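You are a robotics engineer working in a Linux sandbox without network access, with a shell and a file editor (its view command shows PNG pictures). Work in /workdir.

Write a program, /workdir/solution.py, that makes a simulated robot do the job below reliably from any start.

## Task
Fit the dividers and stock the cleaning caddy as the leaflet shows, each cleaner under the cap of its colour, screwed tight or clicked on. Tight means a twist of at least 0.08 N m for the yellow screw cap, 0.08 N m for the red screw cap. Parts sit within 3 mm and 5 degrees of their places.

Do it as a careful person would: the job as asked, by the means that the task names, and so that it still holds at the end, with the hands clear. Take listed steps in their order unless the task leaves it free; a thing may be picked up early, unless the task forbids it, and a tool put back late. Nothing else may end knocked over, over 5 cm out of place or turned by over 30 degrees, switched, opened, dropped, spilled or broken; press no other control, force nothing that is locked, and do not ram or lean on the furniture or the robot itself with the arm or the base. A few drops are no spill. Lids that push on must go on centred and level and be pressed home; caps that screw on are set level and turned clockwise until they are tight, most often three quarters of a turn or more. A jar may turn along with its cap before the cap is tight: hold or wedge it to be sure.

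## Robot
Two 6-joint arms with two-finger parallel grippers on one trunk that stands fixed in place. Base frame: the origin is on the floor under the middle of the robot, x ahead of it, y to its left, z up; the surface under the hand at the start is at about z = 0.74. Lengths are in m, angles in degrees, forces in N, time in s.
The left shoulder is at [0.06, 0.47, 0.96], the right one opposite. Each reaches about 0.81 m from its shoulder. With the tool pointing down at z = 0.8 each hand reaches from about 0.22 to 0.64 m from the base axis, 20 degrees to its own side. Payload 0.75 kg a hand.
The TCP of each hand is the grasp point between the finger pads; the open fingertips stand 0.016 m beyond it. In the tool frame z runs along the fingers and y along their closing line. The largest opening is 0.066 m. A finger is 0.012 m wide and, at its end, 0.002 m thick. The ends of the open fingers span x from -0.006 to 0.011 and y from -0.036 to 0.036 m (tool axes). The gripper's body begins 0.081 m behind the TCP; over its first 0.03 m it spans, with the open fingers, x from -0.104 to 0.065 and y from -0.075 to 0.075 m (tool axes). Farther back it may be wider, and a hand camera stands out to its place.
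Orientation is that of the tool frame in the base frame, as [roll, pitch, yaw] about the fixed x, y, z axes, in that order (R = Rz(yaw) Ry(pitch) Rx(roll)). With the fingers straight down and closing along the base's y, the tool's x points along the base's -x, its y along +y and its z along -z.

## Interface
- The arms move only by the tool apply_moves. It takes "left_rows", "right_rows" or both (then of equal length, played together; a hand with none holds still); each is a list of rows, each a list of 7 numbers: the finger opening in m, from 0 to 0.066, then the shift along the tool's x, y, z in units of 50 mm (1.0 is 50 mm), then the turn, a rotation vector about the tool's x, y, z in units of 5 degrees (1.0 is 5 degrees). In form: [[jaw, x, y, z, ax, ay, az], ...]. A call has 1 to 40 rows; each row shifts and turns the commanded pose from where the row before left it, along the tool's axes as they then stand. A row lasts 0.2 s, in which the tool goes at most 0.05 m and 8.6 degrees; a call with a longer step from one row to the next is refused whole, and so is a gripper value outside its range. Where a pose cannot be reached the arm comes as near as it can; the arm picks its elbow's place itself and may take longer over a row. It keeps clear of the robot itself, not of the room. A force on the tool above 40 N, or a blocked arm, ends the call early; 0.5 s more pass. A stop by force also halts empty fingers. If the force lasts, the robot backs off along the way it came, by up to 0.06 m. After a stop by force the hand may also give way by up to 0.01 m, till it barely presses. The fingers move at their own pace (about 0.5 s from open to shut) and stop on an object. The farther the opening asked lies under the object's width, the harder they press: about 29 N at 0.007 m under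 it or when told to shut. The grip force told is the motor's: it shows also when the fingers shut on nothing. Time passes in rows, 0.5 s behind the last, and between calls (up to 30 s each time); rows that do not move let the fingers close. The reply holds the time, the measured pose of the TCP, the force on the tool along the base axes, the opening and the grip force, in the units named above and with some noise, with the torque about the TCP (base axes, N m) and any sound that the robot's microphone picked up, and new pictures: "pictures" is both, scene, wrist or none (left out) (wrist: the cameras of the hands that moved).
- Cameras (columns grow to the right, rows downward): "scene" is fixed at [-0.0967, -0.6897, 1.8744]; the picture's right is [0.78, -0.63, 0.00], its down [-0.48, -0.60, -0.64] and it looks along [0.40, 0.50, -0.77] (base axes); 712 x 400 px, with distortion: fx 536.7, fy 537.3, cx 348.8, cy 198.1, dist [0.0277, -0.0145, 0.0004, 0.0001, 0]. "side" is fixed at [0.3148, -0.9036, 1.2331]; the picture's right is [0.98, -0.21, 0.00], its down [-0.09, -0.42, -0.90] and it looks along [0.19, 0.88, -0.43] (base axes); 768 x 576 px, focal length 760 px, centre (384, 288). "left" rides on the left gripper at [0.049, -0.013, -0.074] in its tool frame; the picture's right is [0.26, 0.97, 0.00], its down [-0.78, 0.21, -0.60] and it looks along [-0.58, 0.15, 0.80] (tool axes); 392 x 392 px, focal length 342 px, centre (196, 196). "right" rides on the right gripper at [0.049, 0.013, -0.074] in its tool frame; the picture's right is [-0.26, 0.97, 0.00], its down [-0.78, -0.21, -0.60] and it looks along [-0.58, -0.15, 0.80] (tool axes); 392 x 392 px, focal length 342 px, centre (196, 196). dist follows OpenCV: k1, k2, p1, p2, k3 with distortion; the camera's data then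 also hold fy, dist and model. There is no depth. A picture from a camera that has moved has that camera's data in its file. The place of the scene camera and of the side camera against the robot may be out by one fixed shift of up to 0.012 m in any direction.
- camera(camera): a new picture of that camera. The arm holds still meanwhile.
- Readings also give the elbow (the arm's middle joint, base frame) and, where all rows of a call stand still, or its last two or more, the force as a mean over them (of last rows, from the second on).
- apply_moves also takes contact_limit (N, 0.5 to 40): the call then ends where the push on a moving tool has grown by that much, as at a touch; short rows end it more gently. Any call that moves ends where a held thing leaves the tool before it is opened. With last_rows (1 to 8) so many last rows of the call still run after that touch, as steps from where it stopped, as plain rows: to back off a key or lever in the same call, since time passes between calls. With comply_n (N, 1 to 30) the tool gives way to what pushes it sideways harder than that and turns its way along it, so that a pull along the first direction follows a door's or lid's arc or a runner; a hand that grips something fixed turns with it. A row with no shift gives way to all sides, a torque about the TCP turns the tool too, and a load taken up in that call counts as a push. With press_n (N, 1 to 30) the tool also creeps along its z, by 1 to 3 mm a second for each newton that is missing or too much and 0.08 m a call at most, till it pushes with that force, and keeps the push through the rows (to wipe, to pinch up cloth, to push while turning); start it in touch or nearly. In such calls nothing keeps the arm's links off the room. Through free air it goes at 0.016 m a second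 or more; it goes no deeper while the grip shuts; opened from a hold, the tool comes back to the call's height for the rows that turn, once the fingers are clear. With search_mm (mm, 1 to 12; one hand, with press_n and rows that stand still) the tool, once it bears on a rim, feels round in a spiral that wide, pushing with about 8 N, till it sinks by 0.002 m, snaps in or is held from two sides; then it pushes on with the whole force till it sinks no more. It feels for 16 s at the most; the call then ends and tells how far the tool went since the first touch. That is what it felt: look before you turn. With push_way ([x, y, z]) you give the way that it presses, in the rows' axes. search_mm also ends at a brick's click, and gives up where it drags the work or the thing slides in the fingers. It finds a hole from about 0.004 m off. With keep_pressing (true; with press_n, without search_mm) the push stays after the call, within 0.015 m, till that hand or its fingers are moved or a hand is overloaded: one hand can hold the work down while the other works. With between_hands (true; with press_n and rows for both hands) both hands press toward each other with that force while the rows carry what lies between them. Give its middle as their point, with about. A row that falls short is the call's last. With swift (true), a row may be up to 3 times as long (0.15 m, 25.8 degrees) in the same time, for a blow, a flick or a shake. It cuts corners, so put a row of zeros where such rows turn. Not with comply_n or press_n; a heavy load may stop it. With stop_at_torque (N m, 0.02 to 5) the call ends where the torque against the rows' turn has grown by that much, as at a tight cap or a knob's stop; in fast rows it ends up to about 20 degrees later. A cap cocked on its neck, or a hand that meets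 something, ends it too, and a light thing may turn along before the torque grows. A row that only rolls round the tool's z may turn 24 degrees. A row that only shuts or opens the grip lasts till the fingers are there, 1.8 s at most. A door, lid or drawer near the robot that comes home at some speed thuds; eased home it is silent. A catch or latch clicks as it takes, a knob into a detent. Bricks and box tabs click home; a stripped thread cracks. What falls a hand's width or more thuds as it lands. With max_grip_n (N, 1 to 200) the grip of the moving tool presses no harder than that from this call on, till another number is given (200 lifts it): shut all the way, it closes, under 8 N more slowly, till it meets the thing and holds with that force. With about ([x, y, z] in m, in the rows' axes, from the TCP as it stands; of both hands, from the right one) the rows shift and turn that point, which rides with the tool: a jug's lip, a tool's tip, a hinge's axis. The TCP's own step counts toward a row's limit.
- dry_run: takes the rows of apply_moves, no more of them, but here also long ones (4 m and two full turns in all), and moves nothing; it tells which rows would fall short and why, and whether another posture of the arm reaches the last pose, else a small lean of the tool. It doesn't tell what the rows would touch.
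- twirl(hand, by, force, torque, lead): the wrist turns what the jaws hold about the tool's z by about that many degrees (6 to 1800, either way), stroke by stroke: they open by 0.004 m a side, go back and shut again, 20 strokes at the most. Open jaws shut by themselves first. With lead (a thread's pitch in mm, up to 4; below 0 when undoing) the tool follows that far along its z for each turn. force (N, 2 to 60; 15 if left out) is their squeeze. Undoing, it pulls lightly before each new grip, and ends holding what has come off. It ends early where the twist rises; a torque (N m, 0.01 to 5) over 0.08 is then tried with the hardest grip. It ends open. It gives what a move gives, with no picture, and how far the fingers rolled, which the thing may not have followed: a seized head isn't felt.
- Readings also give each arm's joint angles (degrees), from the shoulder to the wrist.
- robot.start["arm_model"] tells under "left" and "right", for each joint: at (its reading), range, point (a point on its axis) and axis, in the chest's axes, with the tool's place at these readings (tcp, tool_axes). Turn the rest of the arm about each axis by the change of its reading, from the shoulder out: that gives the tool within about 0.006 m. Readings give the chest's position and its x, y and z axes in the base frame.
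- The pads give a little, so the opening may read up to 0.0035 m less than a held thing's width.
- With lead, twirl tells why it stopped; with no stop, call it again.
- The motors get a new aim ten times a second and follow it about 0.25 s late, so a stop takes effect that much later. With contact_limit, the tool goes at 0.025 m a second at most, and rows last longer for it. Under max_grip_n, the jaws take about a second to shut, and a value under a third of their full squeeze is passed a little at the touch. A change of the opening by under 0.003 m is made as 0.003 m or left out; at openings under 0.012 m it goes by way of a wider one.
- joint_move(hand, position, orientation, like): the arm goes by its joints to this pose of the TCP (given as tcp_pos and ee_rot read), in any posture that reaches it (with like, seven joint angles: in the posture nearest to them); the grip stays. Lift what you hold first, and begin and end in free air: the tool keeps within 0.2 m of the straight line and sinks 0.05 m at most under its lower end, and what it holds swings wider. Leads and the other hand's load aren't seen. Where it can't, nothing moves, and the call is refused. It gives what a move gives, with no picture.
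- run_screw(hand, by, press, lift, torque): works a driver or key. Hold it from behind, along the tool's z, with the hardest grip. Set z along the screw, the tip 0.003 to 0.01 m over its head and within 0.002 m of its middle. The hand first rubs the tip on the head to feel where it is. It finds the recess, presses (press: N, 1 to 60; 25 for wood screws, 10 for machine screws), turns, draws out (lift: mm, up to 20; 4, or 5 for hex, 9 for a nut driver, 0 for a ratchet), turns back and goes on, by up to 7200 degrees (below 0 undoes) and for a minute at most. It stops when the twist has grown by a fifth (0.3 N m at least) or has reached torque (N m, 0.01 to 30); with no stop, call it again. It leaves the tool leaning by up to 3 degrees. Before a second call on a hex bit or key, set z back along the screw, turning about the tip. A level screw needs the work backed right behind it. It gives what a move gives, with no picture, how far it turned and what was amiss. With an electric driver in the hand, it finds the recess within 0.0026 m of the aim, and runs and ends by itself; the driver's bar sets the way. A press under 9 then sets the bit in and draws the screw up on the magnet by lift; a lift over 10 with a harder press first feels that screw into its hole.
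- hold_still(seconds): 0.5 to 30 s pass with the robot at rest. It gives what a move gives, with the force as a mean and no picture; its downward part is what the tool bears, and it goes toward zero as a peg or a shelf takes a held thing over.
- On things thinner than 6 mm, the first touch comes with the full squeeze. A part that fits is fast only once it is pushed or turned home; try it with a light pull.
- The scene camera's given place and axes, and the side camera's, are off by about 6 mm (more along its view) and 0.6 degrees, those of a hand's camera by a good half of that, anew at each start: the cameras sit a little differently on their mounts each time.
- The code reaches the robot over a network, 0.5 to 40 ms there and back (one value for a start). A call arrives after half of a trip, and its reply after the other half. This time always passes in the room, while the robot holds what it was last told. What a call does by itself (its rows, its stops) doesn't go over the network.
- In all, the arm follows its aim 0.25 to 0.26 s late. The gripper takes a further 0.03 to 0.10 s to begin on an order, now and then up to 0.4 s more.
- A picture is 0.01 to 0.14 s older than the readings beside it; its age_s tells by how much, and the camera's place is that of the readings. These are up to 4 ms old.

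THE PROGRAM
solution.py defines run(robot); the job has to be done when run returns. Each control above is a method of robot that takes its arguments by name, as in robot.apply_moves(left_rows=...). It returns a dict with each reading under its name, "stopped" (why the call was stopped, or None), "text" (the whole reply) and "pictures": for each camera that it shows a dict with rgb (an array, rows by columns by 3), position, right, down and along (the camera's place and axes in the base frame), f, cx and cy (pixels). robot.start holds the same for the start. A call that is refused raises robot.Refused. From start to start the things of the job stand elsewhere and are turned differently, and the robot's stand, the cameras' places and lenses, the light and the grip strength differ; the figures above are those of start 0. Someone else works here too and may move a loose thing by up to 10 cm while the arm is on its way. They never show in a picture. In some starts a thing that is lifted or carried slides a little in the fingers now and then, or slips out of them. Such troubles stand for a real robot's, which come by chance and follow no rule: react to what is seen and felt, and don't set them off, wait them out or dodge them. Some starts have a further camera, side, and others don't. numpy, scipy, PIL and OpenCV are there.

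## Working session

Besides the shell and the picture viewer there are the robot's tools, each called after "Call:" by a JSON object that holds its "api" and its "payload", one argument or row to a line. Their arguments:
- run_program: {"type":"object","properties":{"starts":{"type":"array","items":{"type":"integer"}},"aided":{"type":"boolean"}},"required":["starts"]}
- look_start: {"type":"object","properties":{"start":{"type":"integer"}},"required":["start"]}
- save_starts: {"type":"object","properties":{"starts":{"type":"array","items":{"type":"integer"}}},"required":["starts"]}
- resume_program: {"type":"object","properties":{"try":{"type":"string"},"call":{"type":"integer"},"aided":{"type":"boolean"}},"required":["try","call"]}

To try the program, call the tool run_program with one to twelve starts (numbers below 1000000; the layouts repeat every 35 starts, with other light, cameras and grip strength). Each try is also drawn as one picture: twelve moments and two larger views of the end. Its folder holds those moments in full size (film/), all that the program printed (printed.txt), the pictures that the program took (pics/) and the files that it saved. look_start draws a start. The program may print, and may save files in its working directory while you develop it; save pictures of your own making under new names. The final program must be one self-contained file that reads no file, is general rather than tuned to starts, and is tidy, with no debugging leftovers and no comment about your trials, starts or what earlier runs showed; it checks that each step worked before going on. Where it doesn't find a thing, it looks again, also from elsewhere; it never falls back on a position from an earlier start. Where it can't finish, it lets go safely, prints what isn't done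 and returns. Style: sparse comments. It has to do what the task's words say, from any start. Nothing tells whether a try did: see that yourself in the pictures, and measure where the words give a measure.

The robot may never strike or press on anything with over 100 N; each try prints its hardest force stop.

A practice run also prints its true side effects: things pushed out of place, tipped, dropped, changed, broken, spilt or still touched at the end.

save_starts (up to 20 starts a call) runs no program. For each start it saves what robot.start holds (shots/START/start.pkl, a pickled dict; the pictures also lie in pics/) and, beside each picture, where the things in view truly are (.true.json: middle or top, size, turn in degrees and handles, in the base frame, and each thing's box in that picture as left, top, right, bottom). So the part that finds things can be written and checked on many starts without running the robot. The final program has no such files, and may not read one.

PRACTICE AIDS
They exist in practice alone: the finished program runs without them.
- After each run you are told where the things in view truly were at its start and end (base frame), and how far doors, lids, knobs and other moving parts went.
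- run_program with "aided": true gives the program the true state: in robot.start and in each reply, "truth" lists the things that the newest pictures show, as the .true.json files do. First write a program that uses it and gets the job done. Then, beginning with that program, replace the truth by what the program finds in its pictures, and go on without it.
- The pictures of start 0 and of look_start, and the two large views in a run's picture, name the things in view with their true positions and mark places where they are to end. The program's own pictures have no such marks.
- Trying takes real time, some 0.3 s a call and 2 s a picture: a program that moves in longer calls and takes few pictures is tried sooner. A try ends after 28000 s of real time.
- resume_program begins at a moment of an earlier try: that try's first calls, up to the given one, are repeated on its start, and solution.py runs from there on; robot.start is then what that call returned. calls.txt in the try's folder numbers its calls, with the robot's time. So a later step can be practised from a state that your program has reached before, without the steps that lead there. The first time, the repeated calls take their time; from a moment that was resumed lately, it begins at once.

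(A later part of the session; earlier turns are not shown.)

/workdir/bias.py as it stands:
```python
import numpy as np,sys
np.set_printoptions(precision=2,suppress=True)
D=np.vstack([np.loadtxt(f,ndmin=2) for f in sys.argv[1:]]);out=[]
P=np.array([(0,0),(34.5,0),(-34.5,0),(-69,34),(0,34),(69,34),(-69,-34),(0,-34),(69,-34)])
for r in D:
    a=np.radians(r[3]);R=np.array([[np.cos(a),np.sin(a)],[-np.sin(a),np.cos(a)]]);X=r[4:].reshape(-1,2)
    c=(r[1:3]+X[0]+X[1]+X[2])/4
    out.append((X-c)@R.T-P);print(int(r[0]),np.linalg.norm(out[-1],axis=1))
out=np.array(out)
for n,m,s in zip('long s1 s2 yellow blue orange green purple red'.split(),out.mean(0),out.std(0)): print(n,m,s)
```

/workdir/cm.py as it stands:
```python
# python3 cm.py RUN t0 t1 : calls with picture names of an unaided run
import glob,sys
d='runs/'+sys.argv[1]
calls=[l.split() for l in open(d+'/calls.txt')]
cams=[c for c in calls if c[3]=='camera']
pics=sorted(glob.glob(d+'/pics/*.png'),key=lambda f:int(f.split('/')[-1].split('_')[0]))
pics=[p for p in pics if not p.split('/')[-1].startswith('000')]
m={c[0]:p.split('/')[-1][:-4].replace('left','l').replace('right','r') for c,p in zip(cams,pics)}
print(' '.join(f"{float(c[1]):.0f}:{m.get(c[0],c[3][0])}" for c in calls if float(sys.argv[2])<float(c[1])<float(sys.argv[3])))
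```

Call:
{"api": "run_program", "payload": {
  "starts": [7013,7014,7015,7016,7017,7018,7019,7020,7021,7022,7023,7024]
}}

```text
start 7013: the program ran to its end; ended at 1089 s after 755 calls; force stops 0; side effects: none; picture: runs/069_start7013/film.png
truly, at the start (base frame, m): cleaning caddy middle [0.543, -0.077, 0.771], turned -177.0 degrees; long divider middle [0.668, 0.17, 0.772], turned -90.0 degrees; short divider middle [0.628, 0.17, 0.772], turned -90.0 degrees; short divider middle [0.588, 0.17, 0.772], turned -90.0 degrees; yellow bottle middle [0.485, -0.454, 0.8], turned -91.0 degrees; blue can middle [0.488, -0.294, 0.807], turned -91.0 degrees; orange can middle [0.582, -0.376, 0.807], turned -91.0 degrees; green shaker middle [0.581, -0.456, 0.792], turned -91.0 degrees; purple shaker middle [0.584, -0.296, 0.792], turned -91.0 degrees; red bottle middle [0.486, -0.374, 0.8], turned -91.0 degrees; yellow screw cap middle [0.448, 0.17, 0.753], turned -90.0 degrees; blue spray cap middle [0.526, 0.092, 0.76], turned -90.0 degrees; orange spray cap middle [0.463, 0.34, 0.756], turned 36.0 degrees; green shaker lid middle [0.526, 0.17, 0.751], turned -90.0 degrees; purple shaker lid middle [0.448, 0.092, 0.751], turned -90.0 degrees; red screw cap middle [0.526, 0.248, 0.753], turned -90.0 degrees
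truly, at the end (base frame, m): cleaning caddy middle [0.297, 0.05, 0.771], turned -90.0 degrees; long divider middle [0.298, 0.051, 0.772], turned -90.0 degrees; short divider middle [0.297, 0.016, 0.772], turned 180.0 degrees; short divider middle [0.298, 0.085, 0.772], turned 180.0 degrees; yellow bottle middle [0.331, 0.12, 0.8], turned -89.0 degrees; blue can middle [0.332, 0.051, 0.807], turned -92.0 degrees; orange can middle [0.331, -0.019, 0.807], turned -91.0 degrees; green shaker middle [0.263, 0.119, 0.792], turned -91.0 degrees; purple shaker middle [0.263, 0.051, 0.792], turned -90.0 degrees; red bottle middle [0.263, -0.019, 0.8], turned -91.0 degrees; yellow screw cap middle [0.331, 0.12, 0.852], turned -65.0 degrees; blue spray cap middle [0.332, 0.051, 0.86], turned -90.0 degrees; orange spray cap middle [0.331, -0.019, 0.86], turned 6.0 degrees; green shaker lid middle [0.263, 0.119, 0.838], turned -89.0 degrees; purple shaker lid middle [0.263, 0.051, 0.838], turned -74.0 degrees; red screw cap middle [0.263, -0.019, 0.852], turned 7.0 degrees
the caddy is stocked

start 7014: the program ran to its end; ended at 1093 s after 745 calls; force stops 0; side effects: none; picture: runs/069_start7014/film.png
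truly, at the start (base frame, m): cleaning caddy middle [0.472, -0.09, 0.771], turned -167.0 degrees; long divider middle [0.668, 0.17, 0.772], turned -90.0 degrees; short divider middle [0.628, 0.17, 0.772], turned -90.0 degrees; short divider middle [0.588, 0.17, 0.772], turned -90.0 degrees; yellow bottle middle [0.482, -0.456, 0.8], turned -87.0 degrees; blue can middle [0.474, -0.297, 0.807], turned -87.0 degrees; orange can middle [0.574, -0.371, 0.807], turned -87.0 degrees; green shaker middle [0.578, -0.451, 0.792], turned -87.0 degrees; purple shaker middle [0.569, -0.291, 0.792], turned -87.0 degrees; red bottle middle [0.478, -0.376, 0.8], turned -87.0 degrees; yellow screw cap middle [0.448, 0.17, 0.753], turned -90.0 degrees; blue spray cap middle [0.526, 0.092, 0.76], turned -90.0 degrees; orange spray cap middle [0.448, 0.248, 0.76], turned -90.0 degrees; green shaker lid middle [0.526, 0.17, 0.751], turned -90.0 degrees; purple shaker lid middle [0.448, 0.092, 0.751], turned -90.0 degrees; red screw cap middle [0.526, 0.248, 0.753], turned -90.0 degrees
truly, at the end (base frame, m): cleaning caddy middle [0.297, 0.036, 0.771], turned -90.0 degrees; long divider middle [0.297, 0.036, 0.772], turned -90.0 degrees; short divider middle [0.296, 0.002, 0.772], turned 180.0 degrees; short divider middle [0.297, 0.07, 0.772], turned 0.0 degrees; yellow bottle middle [0.33, 0.104, 0.8], turned -90.0 degrees; blue can middle [0.331, 0.036, 0.807], turned -88.0 degrees; orange can middle [0.331, -0.033, 0.807], turned -86.0 degrees; green shaker middle [0.263, 0.106, 0.792], turned -88.0 degrees; purple shaker middle [0.263, 0.038, 0.792], turned -90.0 degrees; red bottle middle [0.262, -0.033, 0.8], turned -91.0 degrees; yellow screw cap middle [0.33, 0.104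, 0.852], turned -64.0 degrees; blue spray cap middle [0.331, 0.036, 0.86], turned -90.0 degrees; orange spray cap middle [0.331, -0.033, 0.86], turned -85.0 degrees; green shaker lid middle [0.263, 0.106, 0.838], turned -88.0 degrees; purple shaker lid middle [0.263, 0.038, 0.838], turned -75.0 degrees; red screw cap middle [0.262, -0.033, 0.852], turned 4.0 degrees
the caddy is stocked

start 7015: the program ran to its end; ended at 976 s after 655 calls; force stops 0; side effects: none; picture: runs/069_start7015/film.png
truly, at the start (base frame, m): cleaning caddy middle [0.454, -0.174, 0.771], turned -19.0 degrees; long divider middle [0.668, 0.12, 0.772], turned -90.0 degrees; short divider middle [0.628, 0.12, 0.772], turned -90.0 degrees; short divider middle [0.588, 0.12, 0.772], turned -90.0 degrees; yellow bottle middle [0.492, -0.505, 0.8], turned -90.0 degrees; blue can middle [0.492, -0.345, 0.807], turned -90.0 degrees; orange can middle [0.588, -0.425, 0.807], turned -90.0 degrees; green shaker middle [0.588, -0.505, 0.792], turned -90.0 degrees; purple shaker middle [0.588, -0.345, 0.792], turned -90.0 degrees; red bottle middle [0.492, -0.425, 0.8], turned -90.0 degrees; yellow screw cap middle [0.457, 0.134, 0.753], turned 105.0 degrees; blue spray cap middle [0.526, 0.042, 0.76], turned -90.0 degrees; orange spray cap middle [0.464, 0.278, 0.756], turned 134.0 degrees; green shaker lid middle [0.526, 0.12, 0.751], turned -90.0 degrees; purple shaker lid middle [0.448, 0.042, 0.751], turned -90.0 degrees; red screw cap middle [0.526, 0.198, 0.753], turned -90.0 degrees
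truly, at the end (base frame, m): cleaning caddy middle [0.291, 0.027, 0.771], turned -90.0 degrees; long divider middle [0.291, 0.027, 0.772], turned -90.0 degrees; short divider middle [0.291, -0.007, 0.772], turned -180.0 degrees; short divider middle [0.291, 0.061, 0.772], turned -180.0 degrees; yellow bottle middle [0.324, 0.097, 0.8], turned -90.0 degrees; blue can middle [0.325, 0.029, 0.807], turned -90.0 degrees; orange can middle [0.324, -0.041, 0.807], turned -87.0 degrees; green shaker middle [0.257, 0.095, 0.792], turned -89.0 degrees; purple shaker middle [0.256, 0.028, 0.792], turned -89.0 degrees; red bottle middle [0.256, -0.042, 0.8], turned -88.0 degrees; yellow screw cap middle [0.324, 0.097, 0.852], turned 134.0 degrees; blue spray cap middle [0.325, 0.029, 0.86], turned -88.0 degrees; orange spray cap middle [0.324, -0.041, 0.86], turned 122.0 degrees; green shaker lid middle [0.257, 0.095, 0.838], turned -87.0 degrees; purple shaker lid middle [0.256, 0.028, 0.838], turned -85.0 degrees; red screw cap middle [0.256, -0.042, 0.852], turned 7.0 degrees
the caddy is stocked

start 7016: the program ran to its end; ended at 1184 s after 798 calls; force stops 0; side effects: none; picture: runs/069_start7016/film.png
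truly, at the start (base frame, m): cleaning caddy middle [0.52, -0.143, 0.771], turned -175.0 degrees; long divider middle [0.668, 0.17, 0.772], turned -90.0 degrees; short divider middle [0.628, 0.17, 0.772], turned -90.0 degrees; short divider middle [0.588, 0.17, 0.772], turned -90.0 degrees; yellow bottle middle [0.492, -0.455, 0.8], turned -90.0 degrees; blue can middle [0.492, -0.295, 0.807], turned -90.0 degrees; orange can middle [0.588, -0.375, 0.807], turned -90.0 degrees; green shaker middle [0.588, -0.455, 0.792], turned -90.0 degrees; purple shaker middle [0.588, -0.295, 0.792], turned -90.0 degrees; red bottle middle [0.492, -0.375, 0.8], turned -90.0 degrees; yellow screw cap middle [0.439, 0.185, 0.753], turned -148.0 degrees; blue spray cap middle [0.526, 0.092, 0.76], turned -90.0 degrees; orange spray cap middle [0.448, 0.248, 0.76], turned -90.0 degrees; green shaker lid middle [0.526, 0.17, 0.751], turned -90.0 degrees; purple shaker lid middle [0.448, 0.092, 0.751], turned -90.0 degrees; red screw cap middle [0.526, 0.248, 0.753], turned -90.0 degrees
truly, at the end (base frame, m): cleaning caddy middle [0.305, 0.032, 0.771], turned -87.0 degrees; long divider middle [0.305, 0.032, 0.772], turned -87.0 degrees; short divider middle [0.307, -0.002, 0.772], turned -177.0 degrees; short divider middle [0.304, 0.066, 0.772], turned -177.0 degrees; yellow bottle middle [0.336, 0.104, 0.8], turned -87.0 degrees; blue can middle [0.339, 0.034, 0.807], turned -84.0 degrees; orange can middle [0.342, -0.035, 0.807], turned -86.0 degrees; green shaker middle [0.267, 0.1, 0.792], turned -90.0 degrees; purple shaker middle [0.271, 0.03, 0.792], turned -87.0 degrees; red bottle middle [0.275, -0.038, 0.8], turned -88.0 degrees; yellow screw cap middle [0.336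, 0.104, 0.852], turned -113.0 degrees; blue spray cap middle [0.339, 0.034, 0.86], turned -87.0 degrees; orange spray cap middle [0.342, -0.035, 0.86], turned -102.0 degrees; green shaker lid middle [0.267, 0.1, 0.838], turned -84.0 degrees; purple shaker lid middle [0.271, 0.03, 0.838], turned -86.0 degrees; red screw cap middle [0.275, -0.038, 0.852], turned -7.0 degrees
trouble: the fingers have lost the red cap
the caddy is stocked

start 7017: the program ran to its end; ended at 1052 s after 682 calls; force stops 0; side effects: none; picture: runs/069_start7017/film.png
truly, at the start (base frame, m): cleaning caddy middle [0.467, -0.075, 0.771], turned -172.0 degrees; long divider middle [0.668, 0.17, 0.772], turned -90.0 degrees; short divider middle [0.628, 0.17, 0.772], turned -90.0 degrees; short divider middle [0.588, 0.17, 0.772], turned -90.0 degrees; yellow bottle middle [0.492, -0.455, 0.8], turned -90.0 degrees; blue can middle [0.492, -0.295, 0.807], turned -90.0 degrees; orange can middle [0.588, -0.375, 0.807], turned -90.0 degrees; green shaker middle [0.588, -0.455, 0.792], turned -90.0 degrees; purple shaker middle [0.588, -0.295, 0.792], turned -90.0 degrees; red bottle middle [0.492, -0.375, 0.8], turned -90.0 degrees; yellow screw cap middle [0.448, 0.17, 0.753], turned -90.0 degrees; blue spray cap middle [0.526, 0.092, 0.76], turned -90.0 degrees; orange spray cap middle [0.464, 0.324, 0.756], turned -11.0 degrees; green shaker lid middle [0.526, 0.17, 0.751], turned -90.0 degrees; purple shaker lid middle [0.448, 0.092, 0.751], turned -90.0 degrees; red screw cap middle [0.526, 0.248, 0.753], turned -90.0 degrees
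truly, at the end (base frame, m): cleaning caddy middle [0.293, 0.042, 0.771], turned -90.0 degrees; long divider middle [0.293, 0.042, 0.772], turned -90.0 degrees; short divider middle [0.293, 0.007, 0.772], turned 180.0 degrees; short divider middle [0.293, 0.076, 0.772], turned 180.0 degrees; yellow bottle middle [0.327, 0.112, 0.8], turned -90.0 degrees; blue can middle [0.327, 0.043, 0.807], turned -91.0 degrees; orange can middle [0.327, -0.026, 0.807], turned -88.0 degrees; green shaker middle [0.26, 0.111, 0.792], turned -91.0 degrees; purple shaker middle [0.259, 0.043, 0.792], turned -91.0 degrees; red bottle middle [0.259, -0.028, 0.8], turned -90.0 degrees; yellow screw cap middle [0.327, 0.112, 0.852], turned -68.0 degrees; blue spray cap middle [0.327, 0.043, 0.86], turned -86.0 degrees; orange spray cap middle [0.327, -0.026, 0.86], turned -10.0 degrees; green shaker lid middle [0.26, 0.111, 0.838], turned -89.0 degrees; purple shaker lid middle [0.259, 0.043, 0.838], turned -87.0 degrees; red screw cap middle [0.259, -0.028, 0.852], turned -5.0 degrees
trouble: stopped on the way: stopped in row 3 (right hand): the held thing left the tool; the commanded pose is now the measured one
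the yellow bottle slipped out
the caddy is stocked

start 7018: the program ran to its end; ended at 1003 s after 618 calls; force stops 0; side effects: none; picture: runs/069_start7018/film.png
truly, at the start (base frame, m): cleaning caddy middle [0.446, -0.108, 0.771], turned 85.0 degrees; long divider middle [0.668, 0.17, 0.772], turned -90.0 degrees; short divider middle [0.628, 0.17, 0.772], turned -90.0 degrees; short divider middle [0.588, 0.17, 0.772], turned -90.0 degrees; yellow bottle middle [0.492, -0.455, 0.8], turned -90.0 degrees; blue can middle [0.492, -0.295, 0.807], turned -90.0 degrees; orange can middle [0.588, -0.375, 0.807], turned -90.0 degrees; green shaker middle [0.588, -0.455, 0.792], turned -90.0 degrees; purple shaker middle [0.588, -0.295, 0.792], turned -90.0 degrees; red bottle middle [0.492, -0.375, 0.8], turned -90.0 degrees; yellow screw cap middle [0.462, 0.159, 0.753], turned -101.0 degrees; blue spray cap middle [0.526, 0.092, 0.76], turned -90.0 degrees; orange spray cap middle [0.397, 0.338, 0.756], turned -41.0 degrees; green shaker lid middle [0.526, 0.17, 0.751], turned -90.0 degrees; purple shaker lid middle [0.448, 0.092, 0.751], turned -90.0 degrees; red screw cap middle [0.526, 0.248, 0.753], turned -90.0 degrees
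truly, at the end (base frame, m): cleaning caddy middle [0.303, 0.027, 0.771], turned -89.0 degrees; long divider middle [0.304, 0.027, 0.772], turned -89.0 degrees; short divider middle [0.304, -0.007, 0.772], turned -179.0 degrees; short divider middle [0.303, 0.062, 0.772], turned -179.0 degrees; yellow bottle middle [0.336, 0.097, 0.8], turned -88.0 degrees; blue can middle [0.338, 0.029, 0.807], turned -90.0 degrees; orange can middle [0.338, -0.04, 0.807], turned -91.0 degrees; green shaker middle [0.268, 0.097, 0.792], turned -89.0 degrees; purple shaker middle [0.268, 0.027, 0.792], turned -90.0 degrees; red bottle middle [0.271, -0.042, 0.8], turned -88.0 degrees; yellow screw cap middle [0.336, 0.097, 0.852], turned -74.0 degrees; blue spray cap middle [0.338, 0.029, 0.86], turned -87.0 degrees; orange spray cap middle [0.338, -0.04, 0.86], turned -46.0 degrees; green shaker lid middle [0.268, 0.097, 0.838], turned -87.0 degrees; purple shaker lid middle [0.268, 0.027, 0.838], turned -75.0 degrees; red screw cap middle [0.271, -0.042, 0.852], turned -6.0 degrees
the caddy is stocked

start 7019: the program ran to its end; ended at 1153 s after 839 calls; force stops 0; side effects: none; picture: runs/069_start7019/film.png
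truly, at the start (base frame, m): cleaning caddy middle [0.442, -0.112, 0.771], turned 17.0 degrees; long divider middle [0.668, 0.17, 0.772], turned -90.0 degrees; short divider middle [0.628, 0.17, 0.772], turned -90.0 degrees; short divider middle [0.588, 0.17, 0.772], turned -90.0 degrees; yellow bottle middle [0.492, -0.455, 0.8], turned -90.0 degrees; blue can middle [0.492, -0.295, 0.807], turned -90.0 degrees; orange can middle [0.588, -0.375, 0.807], turned -90.0 degrees; green shaker middle [0.588, -0.455, 0.792], turned -90.0 degrees; purple shaker middle [0.588, -0.295, 0.792], turned -90.0 degrees; red bottle middle [0.492, -0.375, 0.8], turned -90.0 degrees; yellow screw cap middle [0.465, 0.327, 0.749], turned 145.0 degrees; blue spray cap middle [0.526, 0.092, 0.76], turned -90.0 degrees; orange spray cap middle [0.445, 0.176, 0.76], turned -159.0 degrees; green shaker lid middle [0.526, 0.17, 0.751], turned -90.0 degrees; purple shaker lid middle [0.448, 0.092, 0.751], turned -90.0 degrees; red screw cap middle [0.526, 0.248, 0.753], turned -90.0 degrees
truly, at the end (base frame, m): cleaning caddy middle [0.302, 0.043, 0.771], turned -90.0 degrees; long divider middle [0.302, 0.043, 0.772], turned -90.0 degrees; short divider middle [0.302, 0.009, 0.772], turned 180.0 degrees; short divider middle [0.302, 0.077, 0.772], turned 180.0 degrees; yellow bottle middle [0.337, 0.112, 0.8], turned -91.0 degrees; blue can middle [0.336, 0.044, 0.807], turned -88.0 degrees; orange can middle [0.334, -0.026, 0.807], turned -85.0 degrees; green shaker middle [0.269, 0.113, 0.792], turned -90.0 degrees; purple shaker middle [0.268, 0.045, 0.792], turned -90.0 degrees; red bottle middle [0.268, -0.026, 0.8], turned -90.0 degrees; yellow screw cap middle [0.337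, 0.112, 0.852], turned -180.0 degrees; blue spray cap middle [0.336, 0.044, 0.86], turned -90.0 degrees; orange spray cap middle [0.334, -0.026, 0.86], turned -152.0 degrees; green shaker lid middle [0.269, 0.113, 0.838], turned -91.0 degrees; purple shaker lid middle [0.268, 0.045, 0.838], turned -88.0 degrees; red screw cap middle [0.268, -0.026, 0.852], turned -7.0 degrees
trouble: the short divider 2 is not down in its place
trouble: stopped on the way: stopped in row 3 (right hand): the held thing left the tool; the commanded pose is now the measured one
the orange can slipped out
the caddy is stocked

start 7020: the program ran to its end; ended at 1120 s after 791 calls; force stops 0; side effects: none; picture: runs/069_start7020/film.png
truly, at the start (base frame, m): cleaning caddy middle [0.548, -0.123, 0.771], turned -16.0 degrees; long divider middle [0.668, 0.12, 0.772], turned -90.0 degrees; short divider middle [0.628, 0.12, 0.772], turned -90.0 degrees; short divider middle [0.588, 0.12, 0.772], turned -90.0 degrees; yellow bottle middle [0.477, -0.502, 0.8], turned -91.0 degrees; blue can middle [0.479, -0.342, 0.807], turned -91.0 degrees; orange can middle [0.574, -0.423, 0.807], turned -91.0 degrees; green shaker middle [0.572, -0.503, 0.792], turned -91.0 degrees; purple shaker middle [0.575, -0.343, 0.792], turned -91.0 degrees; red bottle middle [0.478, -0.422, 0.8], turned -91.0 degrees; yellow screw cap middle [0.456, 0.111, 0.753], turned 73.0 degrees; blue spray cap middle [0.526, 0.042, 0.76], turned -90.0 degrees; orange spray cap middle [0.448, 0.198, 0.76], turned -90.0 degrees; green shaker lid middle [0.526, 0.12, 0.751], turned -90.0 degrees; purple shaker lid middle [0.448, 0.042, 0.751], turned -90.0 degrees; red screw cap middle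 [0.526, 0.198, 0.753], turned -90.0 degrees
truly, at the end (base frame, m): cleaning caddy middle [0.306, 0.035, 0.771], turned -90.0 degrees; long divider middle [0.306, 0.035, 0.772], turned -90.0 degrees; short divider middle [0.306, 0.001, 0.772], turned -180.0 degrees; short divider middle [0.306, 0.069, 0.772], turned -180.0 degrees; yellow bottle middle [0.339, 0.104, 0.8], turned -90.0 degrees; blue can middle [0.34, 0.036, 0.807], turned -91.0 degrees; orange can middle [0.341, -0.034, 0.807], turned -91.0 degrees; green shaker middle [0.272, 0.104, 0.792], turned -95.0 degrees; purple shaker middle [0.272, 0.036, 0.792], turned -91.0 degrees; red bottle middle [0.274, -0.034, 0.8], turned -90.0 degrees; yellow screw cap middle [0.339, 0.104, 0.852], turned 108.0 degrees; blue spray cap middle [0.34, 0.036, 0.86], turned -87.0 degrees; orange spray cap middle [0.341, -0.034, 0.86], turned -89.0 degrees; green shaker lid middle [0.272, 0.104, 0.838], turned -90.0 degrees; purple shaker lid middle [0.272, 0.036, 0.838], turned -90.0 degrees; red screw cap middle [0.274, -0.034, 0.852], turned -10.0 degrees
trouble: the fingers missed the caddy
the caddy is stocked

start 7021: the program ran to its end; ended at 1532 s after 1198 calls; force stops 0; side effects: none; picture: runs/069_start7021/film.png
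truly, at the start (base frame, m): cleaning caddy middle [0.484, -0.049, 0.771], turned 175.0 degrees; long divider middle [0.668, 0.17, 0.772], turned -90.0 degrees; short divider middle [0.628, 0.17, 0.772], turned -90.0 degrees; short divider middle [0.588, 0.17, 0.772], turned -90.0 degrees; yellow bottle middle [0.482, -0.449, 0.8], turned -91.0 degrees; blue can middle [0.485, -0.289, 0.807], turned -91.0 degrees; orange can middle [0.58, -0.371, 0.807], turned -91.0 degrees; green shaker middle [0.578, -0.451, 0.792], turned -91.0 degrees; purple shaker middle [0.581, -0.291, 0.792], turned -91.0 degrees; red bottle middle [0.484, -0.369, 0.8], turned -91.0 degrees; yellow screw cap middle [0.439, 0.338, 0.749], turned -34.0 degrees; blue spray cap middle [0.526, 0.092, 0.76], turned -90.0 degrees; orange spray cap middle [0.461, 0.258, 0.76], turned 14.0 degrees; green shaker lid middle [0.526, 0.17, 0.751], turned -90.0 degrees; purple shaker lid middle [0.448, 0.092, 0.751], turned -90.0 degrees; red screw cap middle [0.526, 0.248, 0.753], turned -90.0 degrees
truly, at the end (base frame, m): cleaning caddy middle [0.299, 0.035, 0.771], turned -90.0 degrees; long divider middle [0.299, 0.035, 0.772], turned -90.0 degrees; short divider middle [0.3, 0.001, 0.772], turned -180.0 degrees; short divider middle [0.299, 0.07, 0.772], turned -180.0 degrees; yellow bottle middle [0.333, 0.104, 0.8], turned -89.0 degrees; blue can middle [0.333, 0.035, 0.807], turned -92.0 degrees; orange can middle [0.334, -0.033, 0.807], turned -91.0 degrees; green shaker middle [0.264, 0.104, 0.792], turned -91.0 degrees; purple shaker middle [0.265, 0.037, 0.792], turned -88.0 degrees; red bottle middle [0.266, -0.034, 0.8], turned -89.0 degrees; yellow screw cap middle [0.333,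 0.104, 0.852], turned -19.0 degrees; blue spray cap middle [0.333, 0.035, 0.86], turned -90.0 degrees; orange spray cap middle [0.334, -0.033, 0.86], turned 15.0 degrees; green shaker lid middle [0.264, 0.104, 0.838], turned -89.0 degrees; purple shaker lid middle [0.265, 0.037, 0.838], turned -89.0 degrees; red screw cap middle [0.697, -0.238, 0.758], turned 1.0 degrees
trouble: stopped on the way: stopped in row 3 (right hand): the held thing left the tool; the commanded pose is now the measured one
the purple shaker slipped out
trouble: the red cap has slipped
the red cap slipped out
trouble: the red cap cannot be found
trouble: the red cap cannot be found
trouble: the red cap cannot be found
trouble: the red cap cannot be found
trouble: the red cap cannot be found
trouble: the red cap cannot be found
trouble: the red cap cannot be found
trouble: the red cap cannot be found
not done: close the red bottle

start 7022: the program ran to its end; ended at 1004 s after 681 calls; force stops 0; side effects: none; picture: runs/069_start7022/film.png
truly, at the start (base frame, m): cleaning caddy middle [0.559, -0.096, 0.771], turned 4.0 degrees; long divider middle [0.668, 0.17, 0.772], turned -90.0 degrees; short divider middle [0.628, 0.17, 0.772], turned -90.0 degrees; short divider middle [0.588, 0.17, 0.772], turned -90.0 degrees; yellow bottle middle [0.492, -0.455, 0.8], turned -90.0 degrees; blue can middle [0.492, -0.295, 0.807], turned -90.0 degrees; orange can middle [0.588, -0.375, 0.807], turned -90.0 degrees; green shaker middle [0.588, -0.455, 0.792], turned -90.0 degrees; purple shaker middle [0.588, -0.295, 0.792], turned -90.0 degrees; red bottle middle [0.492, -0.375, 0.8], turned -90.0 degrees; yellow screw cap middle [0.448, 0.17, 0.753], turned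 -90.0 degrees; blue spray cap middle [0.526, 0.092, 0.76], turned -90.0 degrees; orange spray cap middle [0.442, 0.234, 0.76], turned -95.0 degrees; green shaker lid middle [0.526, 0.17, 0.751], turned -90.0 degrees; purple shaker lid middle [0.448, 0.092, 0.751], turned -90.0 degrees; red screw cap middle [0.526, 0.248, 0.753], turned -90.0 degrees
truly, at the end (base frame, m): cleaning caddy middle [0.294, 0.032, 0.771], turned -91.0 degrees; long divider middle [0.294, 0.032, 0.772], turned -91.0 degrees; short divider middle [0.293, -0.002, 0.772], turned 179.0 degrees; short divider middle [0.294, 0.067, 0.772], turned 179.0 degrees; yellow bottle middle [0.329, 0.102, 0.8], turned -91.0 degrees; blue can middle [0.328, 0.032, 0.807], turned -91.0 degrees; orange can middle [0.327, -0.036, 0.807], turned -91.0 degrees; green shaker middle [0.26, 0.102, 0.792], turned -89.0 degrees; purple shaker middle [0.26, 0.032, 0.792], turned -90.0 degrees; red bottle middle [0.259, -0.035, 0.8], turned -91.0 degrees; yellow screw cap middle [0.329, 0.102, 0.852], turned -64.0 degrees; blue spray cap middle [0.328, 0.032, 0.86], turned -90.0 degrees; orange spray cap middle [0.327, -0.036, 0.86], turned -96.0 degrees; green shaker lid middle [0.26, 0.102, 0.838], turned -90.0 degrees; purple shaker lid middle [0.26, 0.032, 0.838], turned -76.0 degrees; red screw cap middle [0.259, -0.035, 0.852], turned 5.0 degrees
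trouble: the caddy is not where it was
the caddy is stocked

start 7023: the program ran to its end; ended at 996 s after 668 calls; force stops 0; side effects: none; picture: runs/069_start7023/film.png
truly, at the start (base frame, m): cleaning caddy middle [0.54, -0.116, 0.771], turned -169.0 degrees; long divider middle [0.668, 0.17, 0.772], turned -90.0 degrees; short divider middle [0.628, 0.17, 0.772], turned -90.0 degrees; short divider middle [0.588, 0.17, 0.772], turned -90.0 degrees; yellow bottle middle [0.478, -0.448, 0.8], turned -88.0 degrees; blue can middle [0.474, -0.288, 0.807], turned -88.0 degrees; orange can middle [0.572, -0.365, 0.807], turned -88.0 degrees; green shaker middle [0.574, -0.445, 0.792], turned -88.0 degrees; purple shaker middle [0.57, -0.285, 0.792], turned -88.0 degrees; red bottle middle [0.476, -0.368, 0.8], turned -88.0 degrees; yellow screw cap middle [0.452, 0.187, 0.753], turned -23.0 degrees; blue spray cap middle [0.526, 0.092, 0.76], turned -90.0 degrees; orange spray cap middle [0.448, 0.248, 0.76], turned -90.0 degrees; green shaker lid middle [0.526, 0.17, 0.751], turned -90.0 degrees; purple shaker lid middle [0.448, 0.092, 0.751], turned -90.0 degrees; red screw cap middle [0.526, 0.248, 0.753], turned -90.0 degrees
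truly, at the end (base frame, m): cleaning caddy middle [0.305, 0.035, 0.771], turned -91.0 degrees; long divider middle [0.305, 0.035, 0.772], turned -91.0 degrees; short divider middle [0.304, 0.001, 0.772], turned 179.0 degrees; short divider middle [0.305, 0.069, 0.772], turned 179.0 degrees; yellow bottle middle [0.341, 0.104, 0.8], turned -90.0 degrees; blue can middle [0.339, 0.034, 0.807], turned -88.0 degrees; orange can middle [0.338, -0.035, 0.807], turned -90.0 degrees; green shaker middle [0.272, 0.104, 0.792], turned -88.0 degrees; purple shaker middle [0.271, 0.036, 0.792], turned -89.0 degrees; red bottle middle [0.271, -0.033, 0.8], turned -91.0 degrees; yellow screw cap middle [0.341, 0.104, 0.852], turned 2.0 degrees; blue spray cap middle [0.339, 0.034, 0.86], turned -88.0 degrees; orange spray cap middle [0.338, -0.035, 0.86], turned -103.0 degrees; green shaker lid middle [0.272, 0.104, 0.838], turned -90.0 degrees; purple shaker lid middle [0.271, 0.036, 0.838], turned -88.0 degrees; red screw cap middle [0.271, -0.033, 0.852], turned -8.0 degrees
the caddy is stocked

start 7024: the program ran to its end; ended at 978 s after 669 calls; force stops 0; side effects: none; picture: runs/069_start7024/film.png
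truly, at the start (base frame, m): cleaning caddy middle [0.509, -0.106, 0.771], turned -95.0 degrees; long divider middle [0.668, 0.17, 0.772], turned -90.0 degrees; short divider middle [0.628, 0.17, 0.772], turned -90.0 degrees; short divider middle [0.588, 0.17, 0.772], turned -90.0 degrees; yellow bottle middle [0.492, -0.455, 0.8], turned -90.0 degrees; blue can middle [0.492, -0.295, 0.807], turned -90.0 degrees; orange can middle [0.588, -0.375, 0.807], turned -90.0 degrees; green shaker middle [0.588, -0.455, 0.792], turned -90.0 degrees; purple shaker middle [0.588, -0.295, 0.792], turned -90.0 degrees; red bottle middle [0.492, -0.375, 0.8], turned -90.0 degrees; yellow screw cap middle [0.438, 0.24, 0.753], turned 38.0 degrees; blue spray cap middle [0.526, 0.092, 0.76], turned -90.0 degrees; orange spray cap middle [0.44, 0.33, 0.756], turned -147.0 degrees; green shaker lid middle [0.526, 0.17, 0.751], turned -90.0 degrees; purple shaker lid middle [0.448, 0.092, 0.751], turned -90.0 degrees; red screw cap middle [0.526, 0.248, 0.753], turned -90.0 degrees
truly, at the end (base frame, m): cleaning caddy middle [0.301, 0.034, 0.771], turned -91.0 degrees; long divider middle [0.301, 0.034, 0.772], turned -91.0 degrees; short divider middle [0.3, 0.0, 0.772], turned 179.0 degrees; short divider middle [0.302, 0.068, 0.772], turned 179.0 degrees; yellow bottle middle [0.335, 0.102, 0.8], turned -90.0 degrees; blue can middle [0.334, 0.034, 0.807], turned -91.0 degrees; orange can middle [0.335, -0.035, 0.807], turned -90.0 degrees; green shaker middle [0.268, 0.103, 0.792], turned -92.0 degrees; purple shaker middle [0.266, 0.034, 0.792], turned -91.0 degrees; red bottle middle [0.267, -0.034, 0.8], turned -90.0 degrees; yellow screw cap middle [0.335, 0.102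, 0.852], turned 31.0 degrees; blue spray cap middle [0.334, 0.034, 0.86], turned -85.0 degrees; orange spray cap middle [0.335, -0.035, 0.86], turned -147.0 degrees; green shaker lid middle [0.268, 0.103, 0.838], turned -89.0 degrees; purple shaker lid middle [0.266, 0.034, 0.838], turned -89.0 degrees; red screw cap middle [0.267, -0.034, 0.852], turned -8.0 degrees
the caddy is stocked
```

```bash
cd /workdir && cat > ends/069.txt <<'E'
7013 297 50 -90 298 51 297 16 298 85 331 120 332 51 331 -19 263 119 263 51 263 -19
7014 297 36 -90 297 36 296 2 297 70 330 104 331 36 331 -33 263 106 263 38 262 -33
7015 291 27 -90 291 27 291 -7 291 61 324 97 325 29 324 -41 257 95 256 28 256 -42
7016 305 32 -87 305 32 307 -2 304 66 336 104 339 34 342 -35 267 100 271 30 275 -38
7017 293 42 -90 293 42 293 7 293 76 327 112 327 43 327 -26 260 111 259 43 259 -28
7018 303 27 -89 304 27 304 -7 303 62 336 97 338 29 338 -40 268 97 268 27 271 -42
7019 302 43 -90 302 43 302 9 302 77 337 112 336 44 334 -26 269 113 268 45 268 -26
7020 306 35 -90 306 35 306 1 306 69 339 104 340 36 341 -34 272 104 272 36 274 -34
7021 299 35 -90 299 35 300 1 299 70 333 104 333 35 334 -33 264 104 265 37 266 -34
7022 294 32 -91 294 32 293 -2 294 67 329 102 328 32 327 -36 260 102 260 32 259 -35
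7023 305 35 -91 305 35 304 1 305 69 341 104 339 34 338 -35 272 104 271 36 271 -33
7024 301 34 -91 301 34 300 0 302 68 335 102 334 34 335 -35 268 103 266 34 267 -34
E
python3 bias.py ends/069.txt; cat runs/069_start7021/printed.txt; ls runs/069_start7021 | head; grep -n -i "thud\|left the" runs/069_start7021/calls.txt | head; tail -5 runs/069_start7021/calls.txt
```

```text
7013 [0.71 0.5  0.5  0.71 0.71 0.71 0.71 0.71 0.71]
7014 [0.25 0.9  0.56 1.25 0.25 0.25 1.03 2.02 0.75]
7015 [0.   0.5  0.5  1.41 2.   1.41 1.   1.41 1.  ]
7016 [0.25 0.46 0.72 1.38 0.3  0.82 1.11 0.37 0.69]
7017 [0.25 0.25 0.25 1.25 1.25 1.25 1.03 1.25 0.75]
7018 [0.56 0.27 0.27 0.34 1.26 1.34 1.39 1.54 0.44]
7019 [0.   0.5  0.5  1.   1.   2.   1.41 2.   0.  ]
7020 [0.  0.5 0.5 1.  1.  1.  0.  1.  2. ]
7021 [0.35 0.79 0.35 0.35 0.35 1.06 1.27 1.77 0.79]
7022 [0.35 0.29 0.43 1.35 0.43 1.41 0.97 0.88 1.23]
7023 [0.25 0.52 0.61 1.21 0.48 0.62 0.58 0.47 1.5 ]
7024 [0.   0.63 0.63 1.26 1.16 1.34 0.62 1.17 1.26]
long [-0.   0.1] [0.2  0.24]
s1 [-0.33 -0.11] [0.23 0.35]
s2 [0.25 0.07] [0.32 0.29]
yellow [-0.38 -0.2 ] [0.72 0.72]
blue [-0.62  0.03] [0.66 0.39]
orange [-0.45 -0.07] [0.62 0.9 ]
green [-0.15 -0.13] [0.74 0.65]
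purple [-0.72 -0.32] [0.92 0.55]
red [-0.12  0.33] [0.49 0.86]
trouble: stopped on the way: stopped in row 3 (right hand): the held thing left the tool; the commanded pose is now the measured one
the purple shaker slipped out
trouble: the red cap has slipped
the red cap slipped out
trouble: the red cap cannot be found
trouble: the red cap cannot be found
trouble: the red cap cannot be found
trouble: the red cap cannot be found
trouble: the red cap cannot be found
trouble: the red cap cannot be found
trouble: the red cap cannot be found
trouble: the red cap cannot be found
not done: close the red bottle
calls.txt
film
film.png
pics
printed.txt
solution.py
1194 1524.3 s camera
1195 1526.8 s apply_moves
1196 1526.8 s camera
1197 1527.8 s apply_moves
1198 1531.8 s apply_moves
```

View /workdir/runs/069_start7021/film.png

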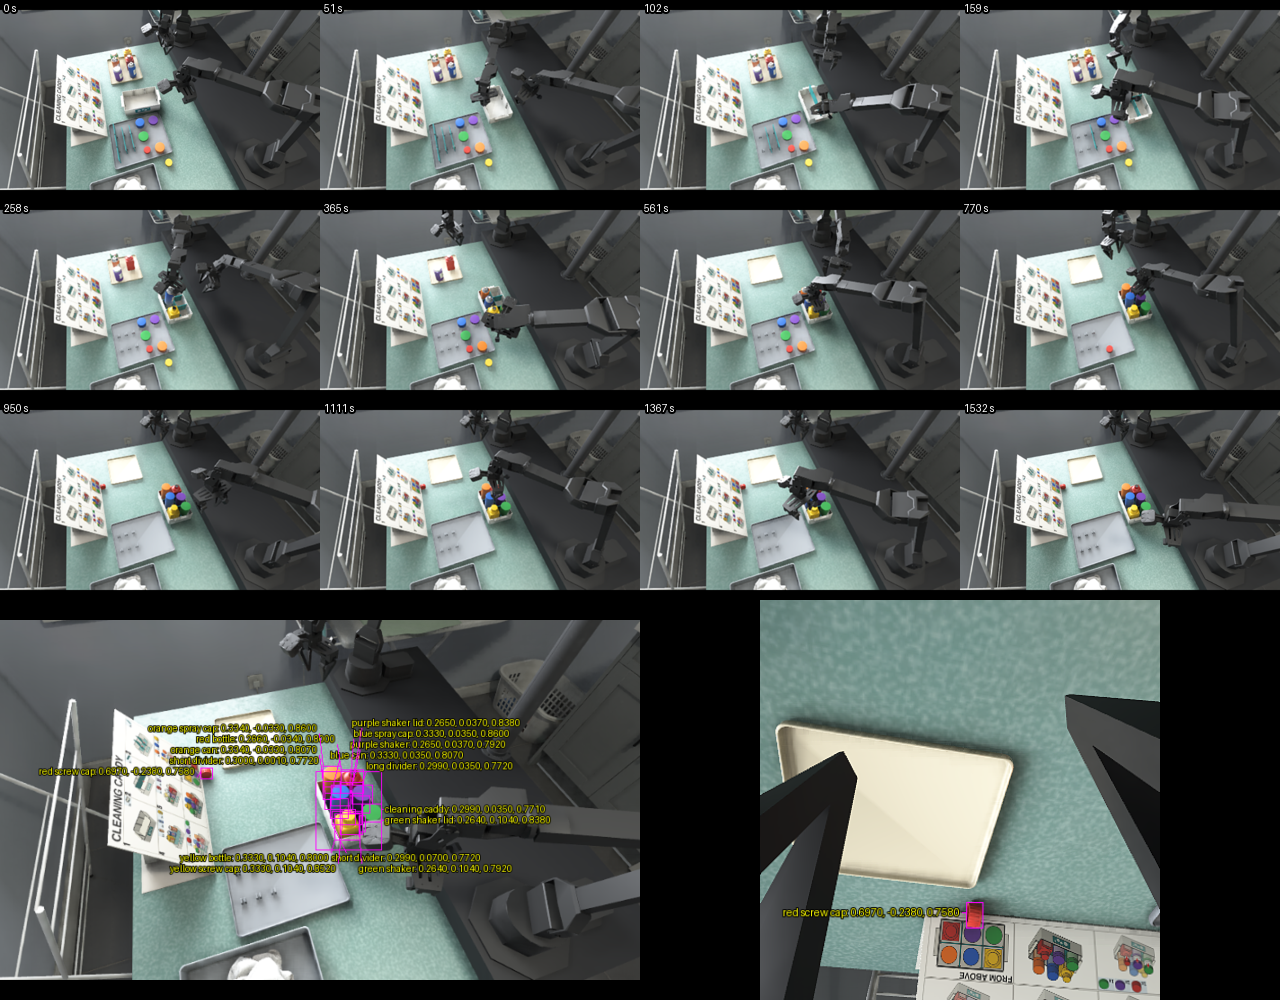

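```bash
cd /workdir && python3 cm.py runs/069_start7021 765 860 | head -120; cat src/k_caps.py
```

```text
STROKE = 100 * DEG
TWIST = 0.15
PUSHES = (14, 19, 22, 25)
PULL = 0.025


class Capping(Righting):
    """Screwing and clicking caps on, with the left hand."""

    def sweep(self, cap, centre):
        """The tool's poses through that stroke about a screw cap which leaves the open fingers the most room."""
        options = []
        for yaw in np.radians(np.arange(-180, 180, 10)):
            poses = [frame(centre, pointing(yaw - turn)) for turn in np.linspace(0, STROKE, 7)]
            joints = [self.left.joints(T, 3 * DEG) for T in poses]
            if all(q is not None for q in joints) and np.abs(np.diff(joints, axis=0)).max() < 1:
                room = min(self.room(carry(T, hand_skin(OPEN)), [cap, self.host(cap)]) for T in poses)
                options.append((min(room, 0.012) - 0.002 * abs(joints[3][5]), poses))
        if not options:
            raise Trouble(f"the {cap.name} is out of reach")
        return max(options, key=lambda option: option[0])[1]

    @staticmethod
    def held_square(cap):
        return tilt(cap.pose) < 4.5 * DEG and norm(inv(cap.pose)[:2, 3]) < 4 * MM

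    def set_on(self, cap):
        """Lower a cap until it rests on its cleaner; returns whether the hand holds it ready for turning."""
        arm, cleaner, sweep = self.left, self.host(cap), ()
        rest, above = CAP_RESTS[cleaner.kind] - CAP_SEATS[cleaner.kind], cleaner.height - CAP_SEATS[cleaner.kind]
        self.take(arm, cap, above + 0.012, above + 0.018)
        if cap.kind == "screw cap" and self.held_square(cap):
            sweep = self.sweep(cap, self.over(arm, rest)[:3, 3])
            cap.seat = standing(*cap.seat[:3, 3], heading(inv(cleaner.where()) @ sweep[0] @ cap.pose))
        self.bring(arm, above + 0.018, sweep)
        for _ in range(2):
            self.line_up(arm, above + 0.006, 1.3 * MM)
            self.move(arm, self.over(arm, rest - 0.002), pace=0.003, free=False)
            cleaner.loosen(spread(1, 0, 0.5, 1))
            cap.slide(0.3)
            self.watch(cap)
            off = self.off(cap, raised(cap.seat, rest))
            print('   set on',off/U); tr(self,cap.paint)  # dbg
            if norm(off[:2]) < 3 * MM and off[2] < 2.5 * MM and norm(off[3:5]) < 5 * DEG:
                return bool(sweep) and self.held_square(cap)
            self.move(arm, self.drawn_in(arm, raised(arm.where(), above + 0.01)), pace=SLOW, free=False)
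            cleaner.loosen(spread(1, 0, 0.5, 1))
        raise Trouble(f"the {cap.name} does not sit level on the {cleaner.name}")

    def leave_on(self, cap, height):
        """The fingers have let go: the cap is taken to lie on its cleaner, which may have been shifted."""
        self.left.held = None
        cap.put(standing(0, 0, height), spread(0.7, 2.5, 1.5, 0), self.host(cap))
        self.host(cap).hand_to(self.caddy)
        self.stand(self.host(cap), CADDY_FLOOR, spread(3, 0.3, 0.2, 12 if cap.kind == "screw cap" else 1))
        self.caddy.loosen(spread(1, 0, 0, 0.5))

    def sits(self, cap, height):
        """Whether a cap lies level on its cleaner, no higher than this; in doubt it is looked at from other sides."""
        for k in range(3):
            if k:
                cap.loosen(spread(1, 3, 2, 0))
                self.post(self.left, cap, cap.centre(), [self.left.where()])
            self.watch(cap)
            off = self.off(cap, standing(0, 0, height))
            print('   sits',off/U); tr(self,cap.paint)  # dbg
            if norm(off[:2]) < 3 * MM and off[2] < 3 * MM and norm(off[3:5]) < 5 * DEG:
                return True
        return False

    def lay_down(self, cap):
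        rest = CAP_RESTS[self.host(cap).kind]
        self.let_go(self.left, self.host(cap), 0.035)
        self.leave_on(cap, rest)
        if not self.sits(cap, rest):
            raise Trouble(f"the {cap.name} lies askew")

    def fasten(self, cap):
        cap.put(standing(0, 0, CAP_SEATS[self.host(cap).kind]), spread(0.15, 0.4, 0.1, 0), self.host(cap))
        cap.fast = True

    def press_home(self, cap):
        cleaner = self.host(cap)
        if cap.parent is not cleaner or not self.sits(cap, CAP_RESTS[cleaner.kind]):
            self.heard = ""
            self.set_on(cap)
            self.lay_down(cap)
        if "snap" not in self.heard:
            self.press(self.left, cap.top(), PUSHES, "snap")
            self.leave_on(cap, CAP_SEATS[cleaner.kind])
        if not self.sits(cap, CAP_SEATS[cleaner.kind]):
            raise Trouble(f"the {cap.name} does not go home")

    def try_pull(self, cap):
        """Lift a cap a little: it is on if its cleaner's paint still shows right under it."""
        arm, eye, cleaner = self.left, self.right, self.host(cap)
        self.take(arm, cleaner, PULL, PULL)
        for _ in range(3):
            self.post(arm, cap, cap.centre(), [arm.where()])
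            pic = self.shoot(eye)
            self.observe(eye, pic, [self.caddy, cap], [cap])
            print('   pull',self.filled(eye.camera.where(), pic, cleaner, cleaner.where())); tr(self,cap.paint)  # dbg
            if self.filled(eye.camera.where(), pic, cleaner, cleaner.where())[1] > 0.7:
                return
        arm.held = cap
        cap.hand_to(arm)
        cleaner.put(inv(self.caddy.where()) @ cleaner.origin, spread(3, 0.3, 0.2, 1), self.caddy)
        raise Trouble(f"the {cap.name} has not clicked on")

    def click_on(self, cap):
        """A click between two calls goes unheard, so without one the cap is tried with a pull."""
        if self.left.held is not self.host(cap):
            self.press_home(cap)
        if "snap" not in self.heard:
            self.try_pull(cap)
        self.fasten(cap)

    def straddle(self, cap):
        """Bring the open fingers down on both sides of a screw cap that lies on its bottle."""
        arm = self.left
        sweep, arm.jaw = self.sweep(cap, cap.top()), 2 * cap.half[0] + 0.016
        self.approach(arm, self.drawn_in(arm, raised(sweep[0], 0.03)), cap, cap.centre(), sweep)
        self.move(arm, sweep[0], pace=SLOW)
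        self.settle(arm, sweep[0], within=2 * MM, tries=2)

    def screw_on(self, cap):
        """Turn the cap stroke by stroke; it is tight when the bottle, wedged in its cell, stops two in a row."""
        arm, bottle, stops = self.left, self.host(cap), 0
        if cap.parent is not bottle and not self.set_on(cap):
            self.lay_down(cap)
        if cap.parent is bottle:
            self.straddle(cap)
        start = raised(arm.where(), min(0, cap.top()[2] - arm.where()[2, 3]) - 0.002)
        self.leave_on(cap, CAP_SEATS["bottle"] + 0.002)
        for stroke in range(16):
            if stroke:
                arm.jaw = 2 * cap.half[0] + 0.014
                self.move(arm, start, free=False)
            reply = self.call("twirl", hand=arm.name, by=STROKE / DEG, force=15, torque=TWIST, lead=3)
            arm.jaw, stopped = min(arm.width, OPEN), reply["stopped"] or ""
            self.take_aim(arm)
            if "nothing" in stopped:
                raise Trouble(f"the fingers have lost the {cap.name}")
            stops = stops + 1 if "torque asked" in stopped else 0
            if stops == 2:
                break
        self.withdraw(arm, 0.04)
        ran_down = stops == 2 and stroke > 6
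        if not self.sits(cap, (CAP_RESTS if ran_down else CAP_SEATS)["bottle"]):
            self.unscrew(cap)
            raise Trouble(f"the {cap.name} did not take the thread")
        if stops < 2:
            raise Trouble(f"the {cap.name} is not tight yet")
        self.fasten(cap)

    def unscrew(self, cap):
        arm = self.left
        self.straddle(cap)
        self.call("twirl", hand=arm.name, by=-900, force=20, lead=-3)
        if arm.width < 2 * cap.half[0] + 0.003:
            arm.jaw, arm.held, arm.gripped = 0, cap, arm.width
            cap.put(frame(PAD * UP + UP * 0.7 * cap.height, pointing(0)), spread(2, 3, 2, 0), arm)
        else:
            arm.jaw = min(arm.width, OPEN)
        self.take_aim(arm)Traceback (most recent call last):
  File "/workdir/cm.py", line 4, in <module>
    calls=[l.split() for l in open(d+'/calls.txt')]
                              ~~~~^^^^^^^^^^^^^^^^
FileNotFoundError: [Errno 2] No such file or directory: 'runs/runs/069_start7021/calls.txt'
```

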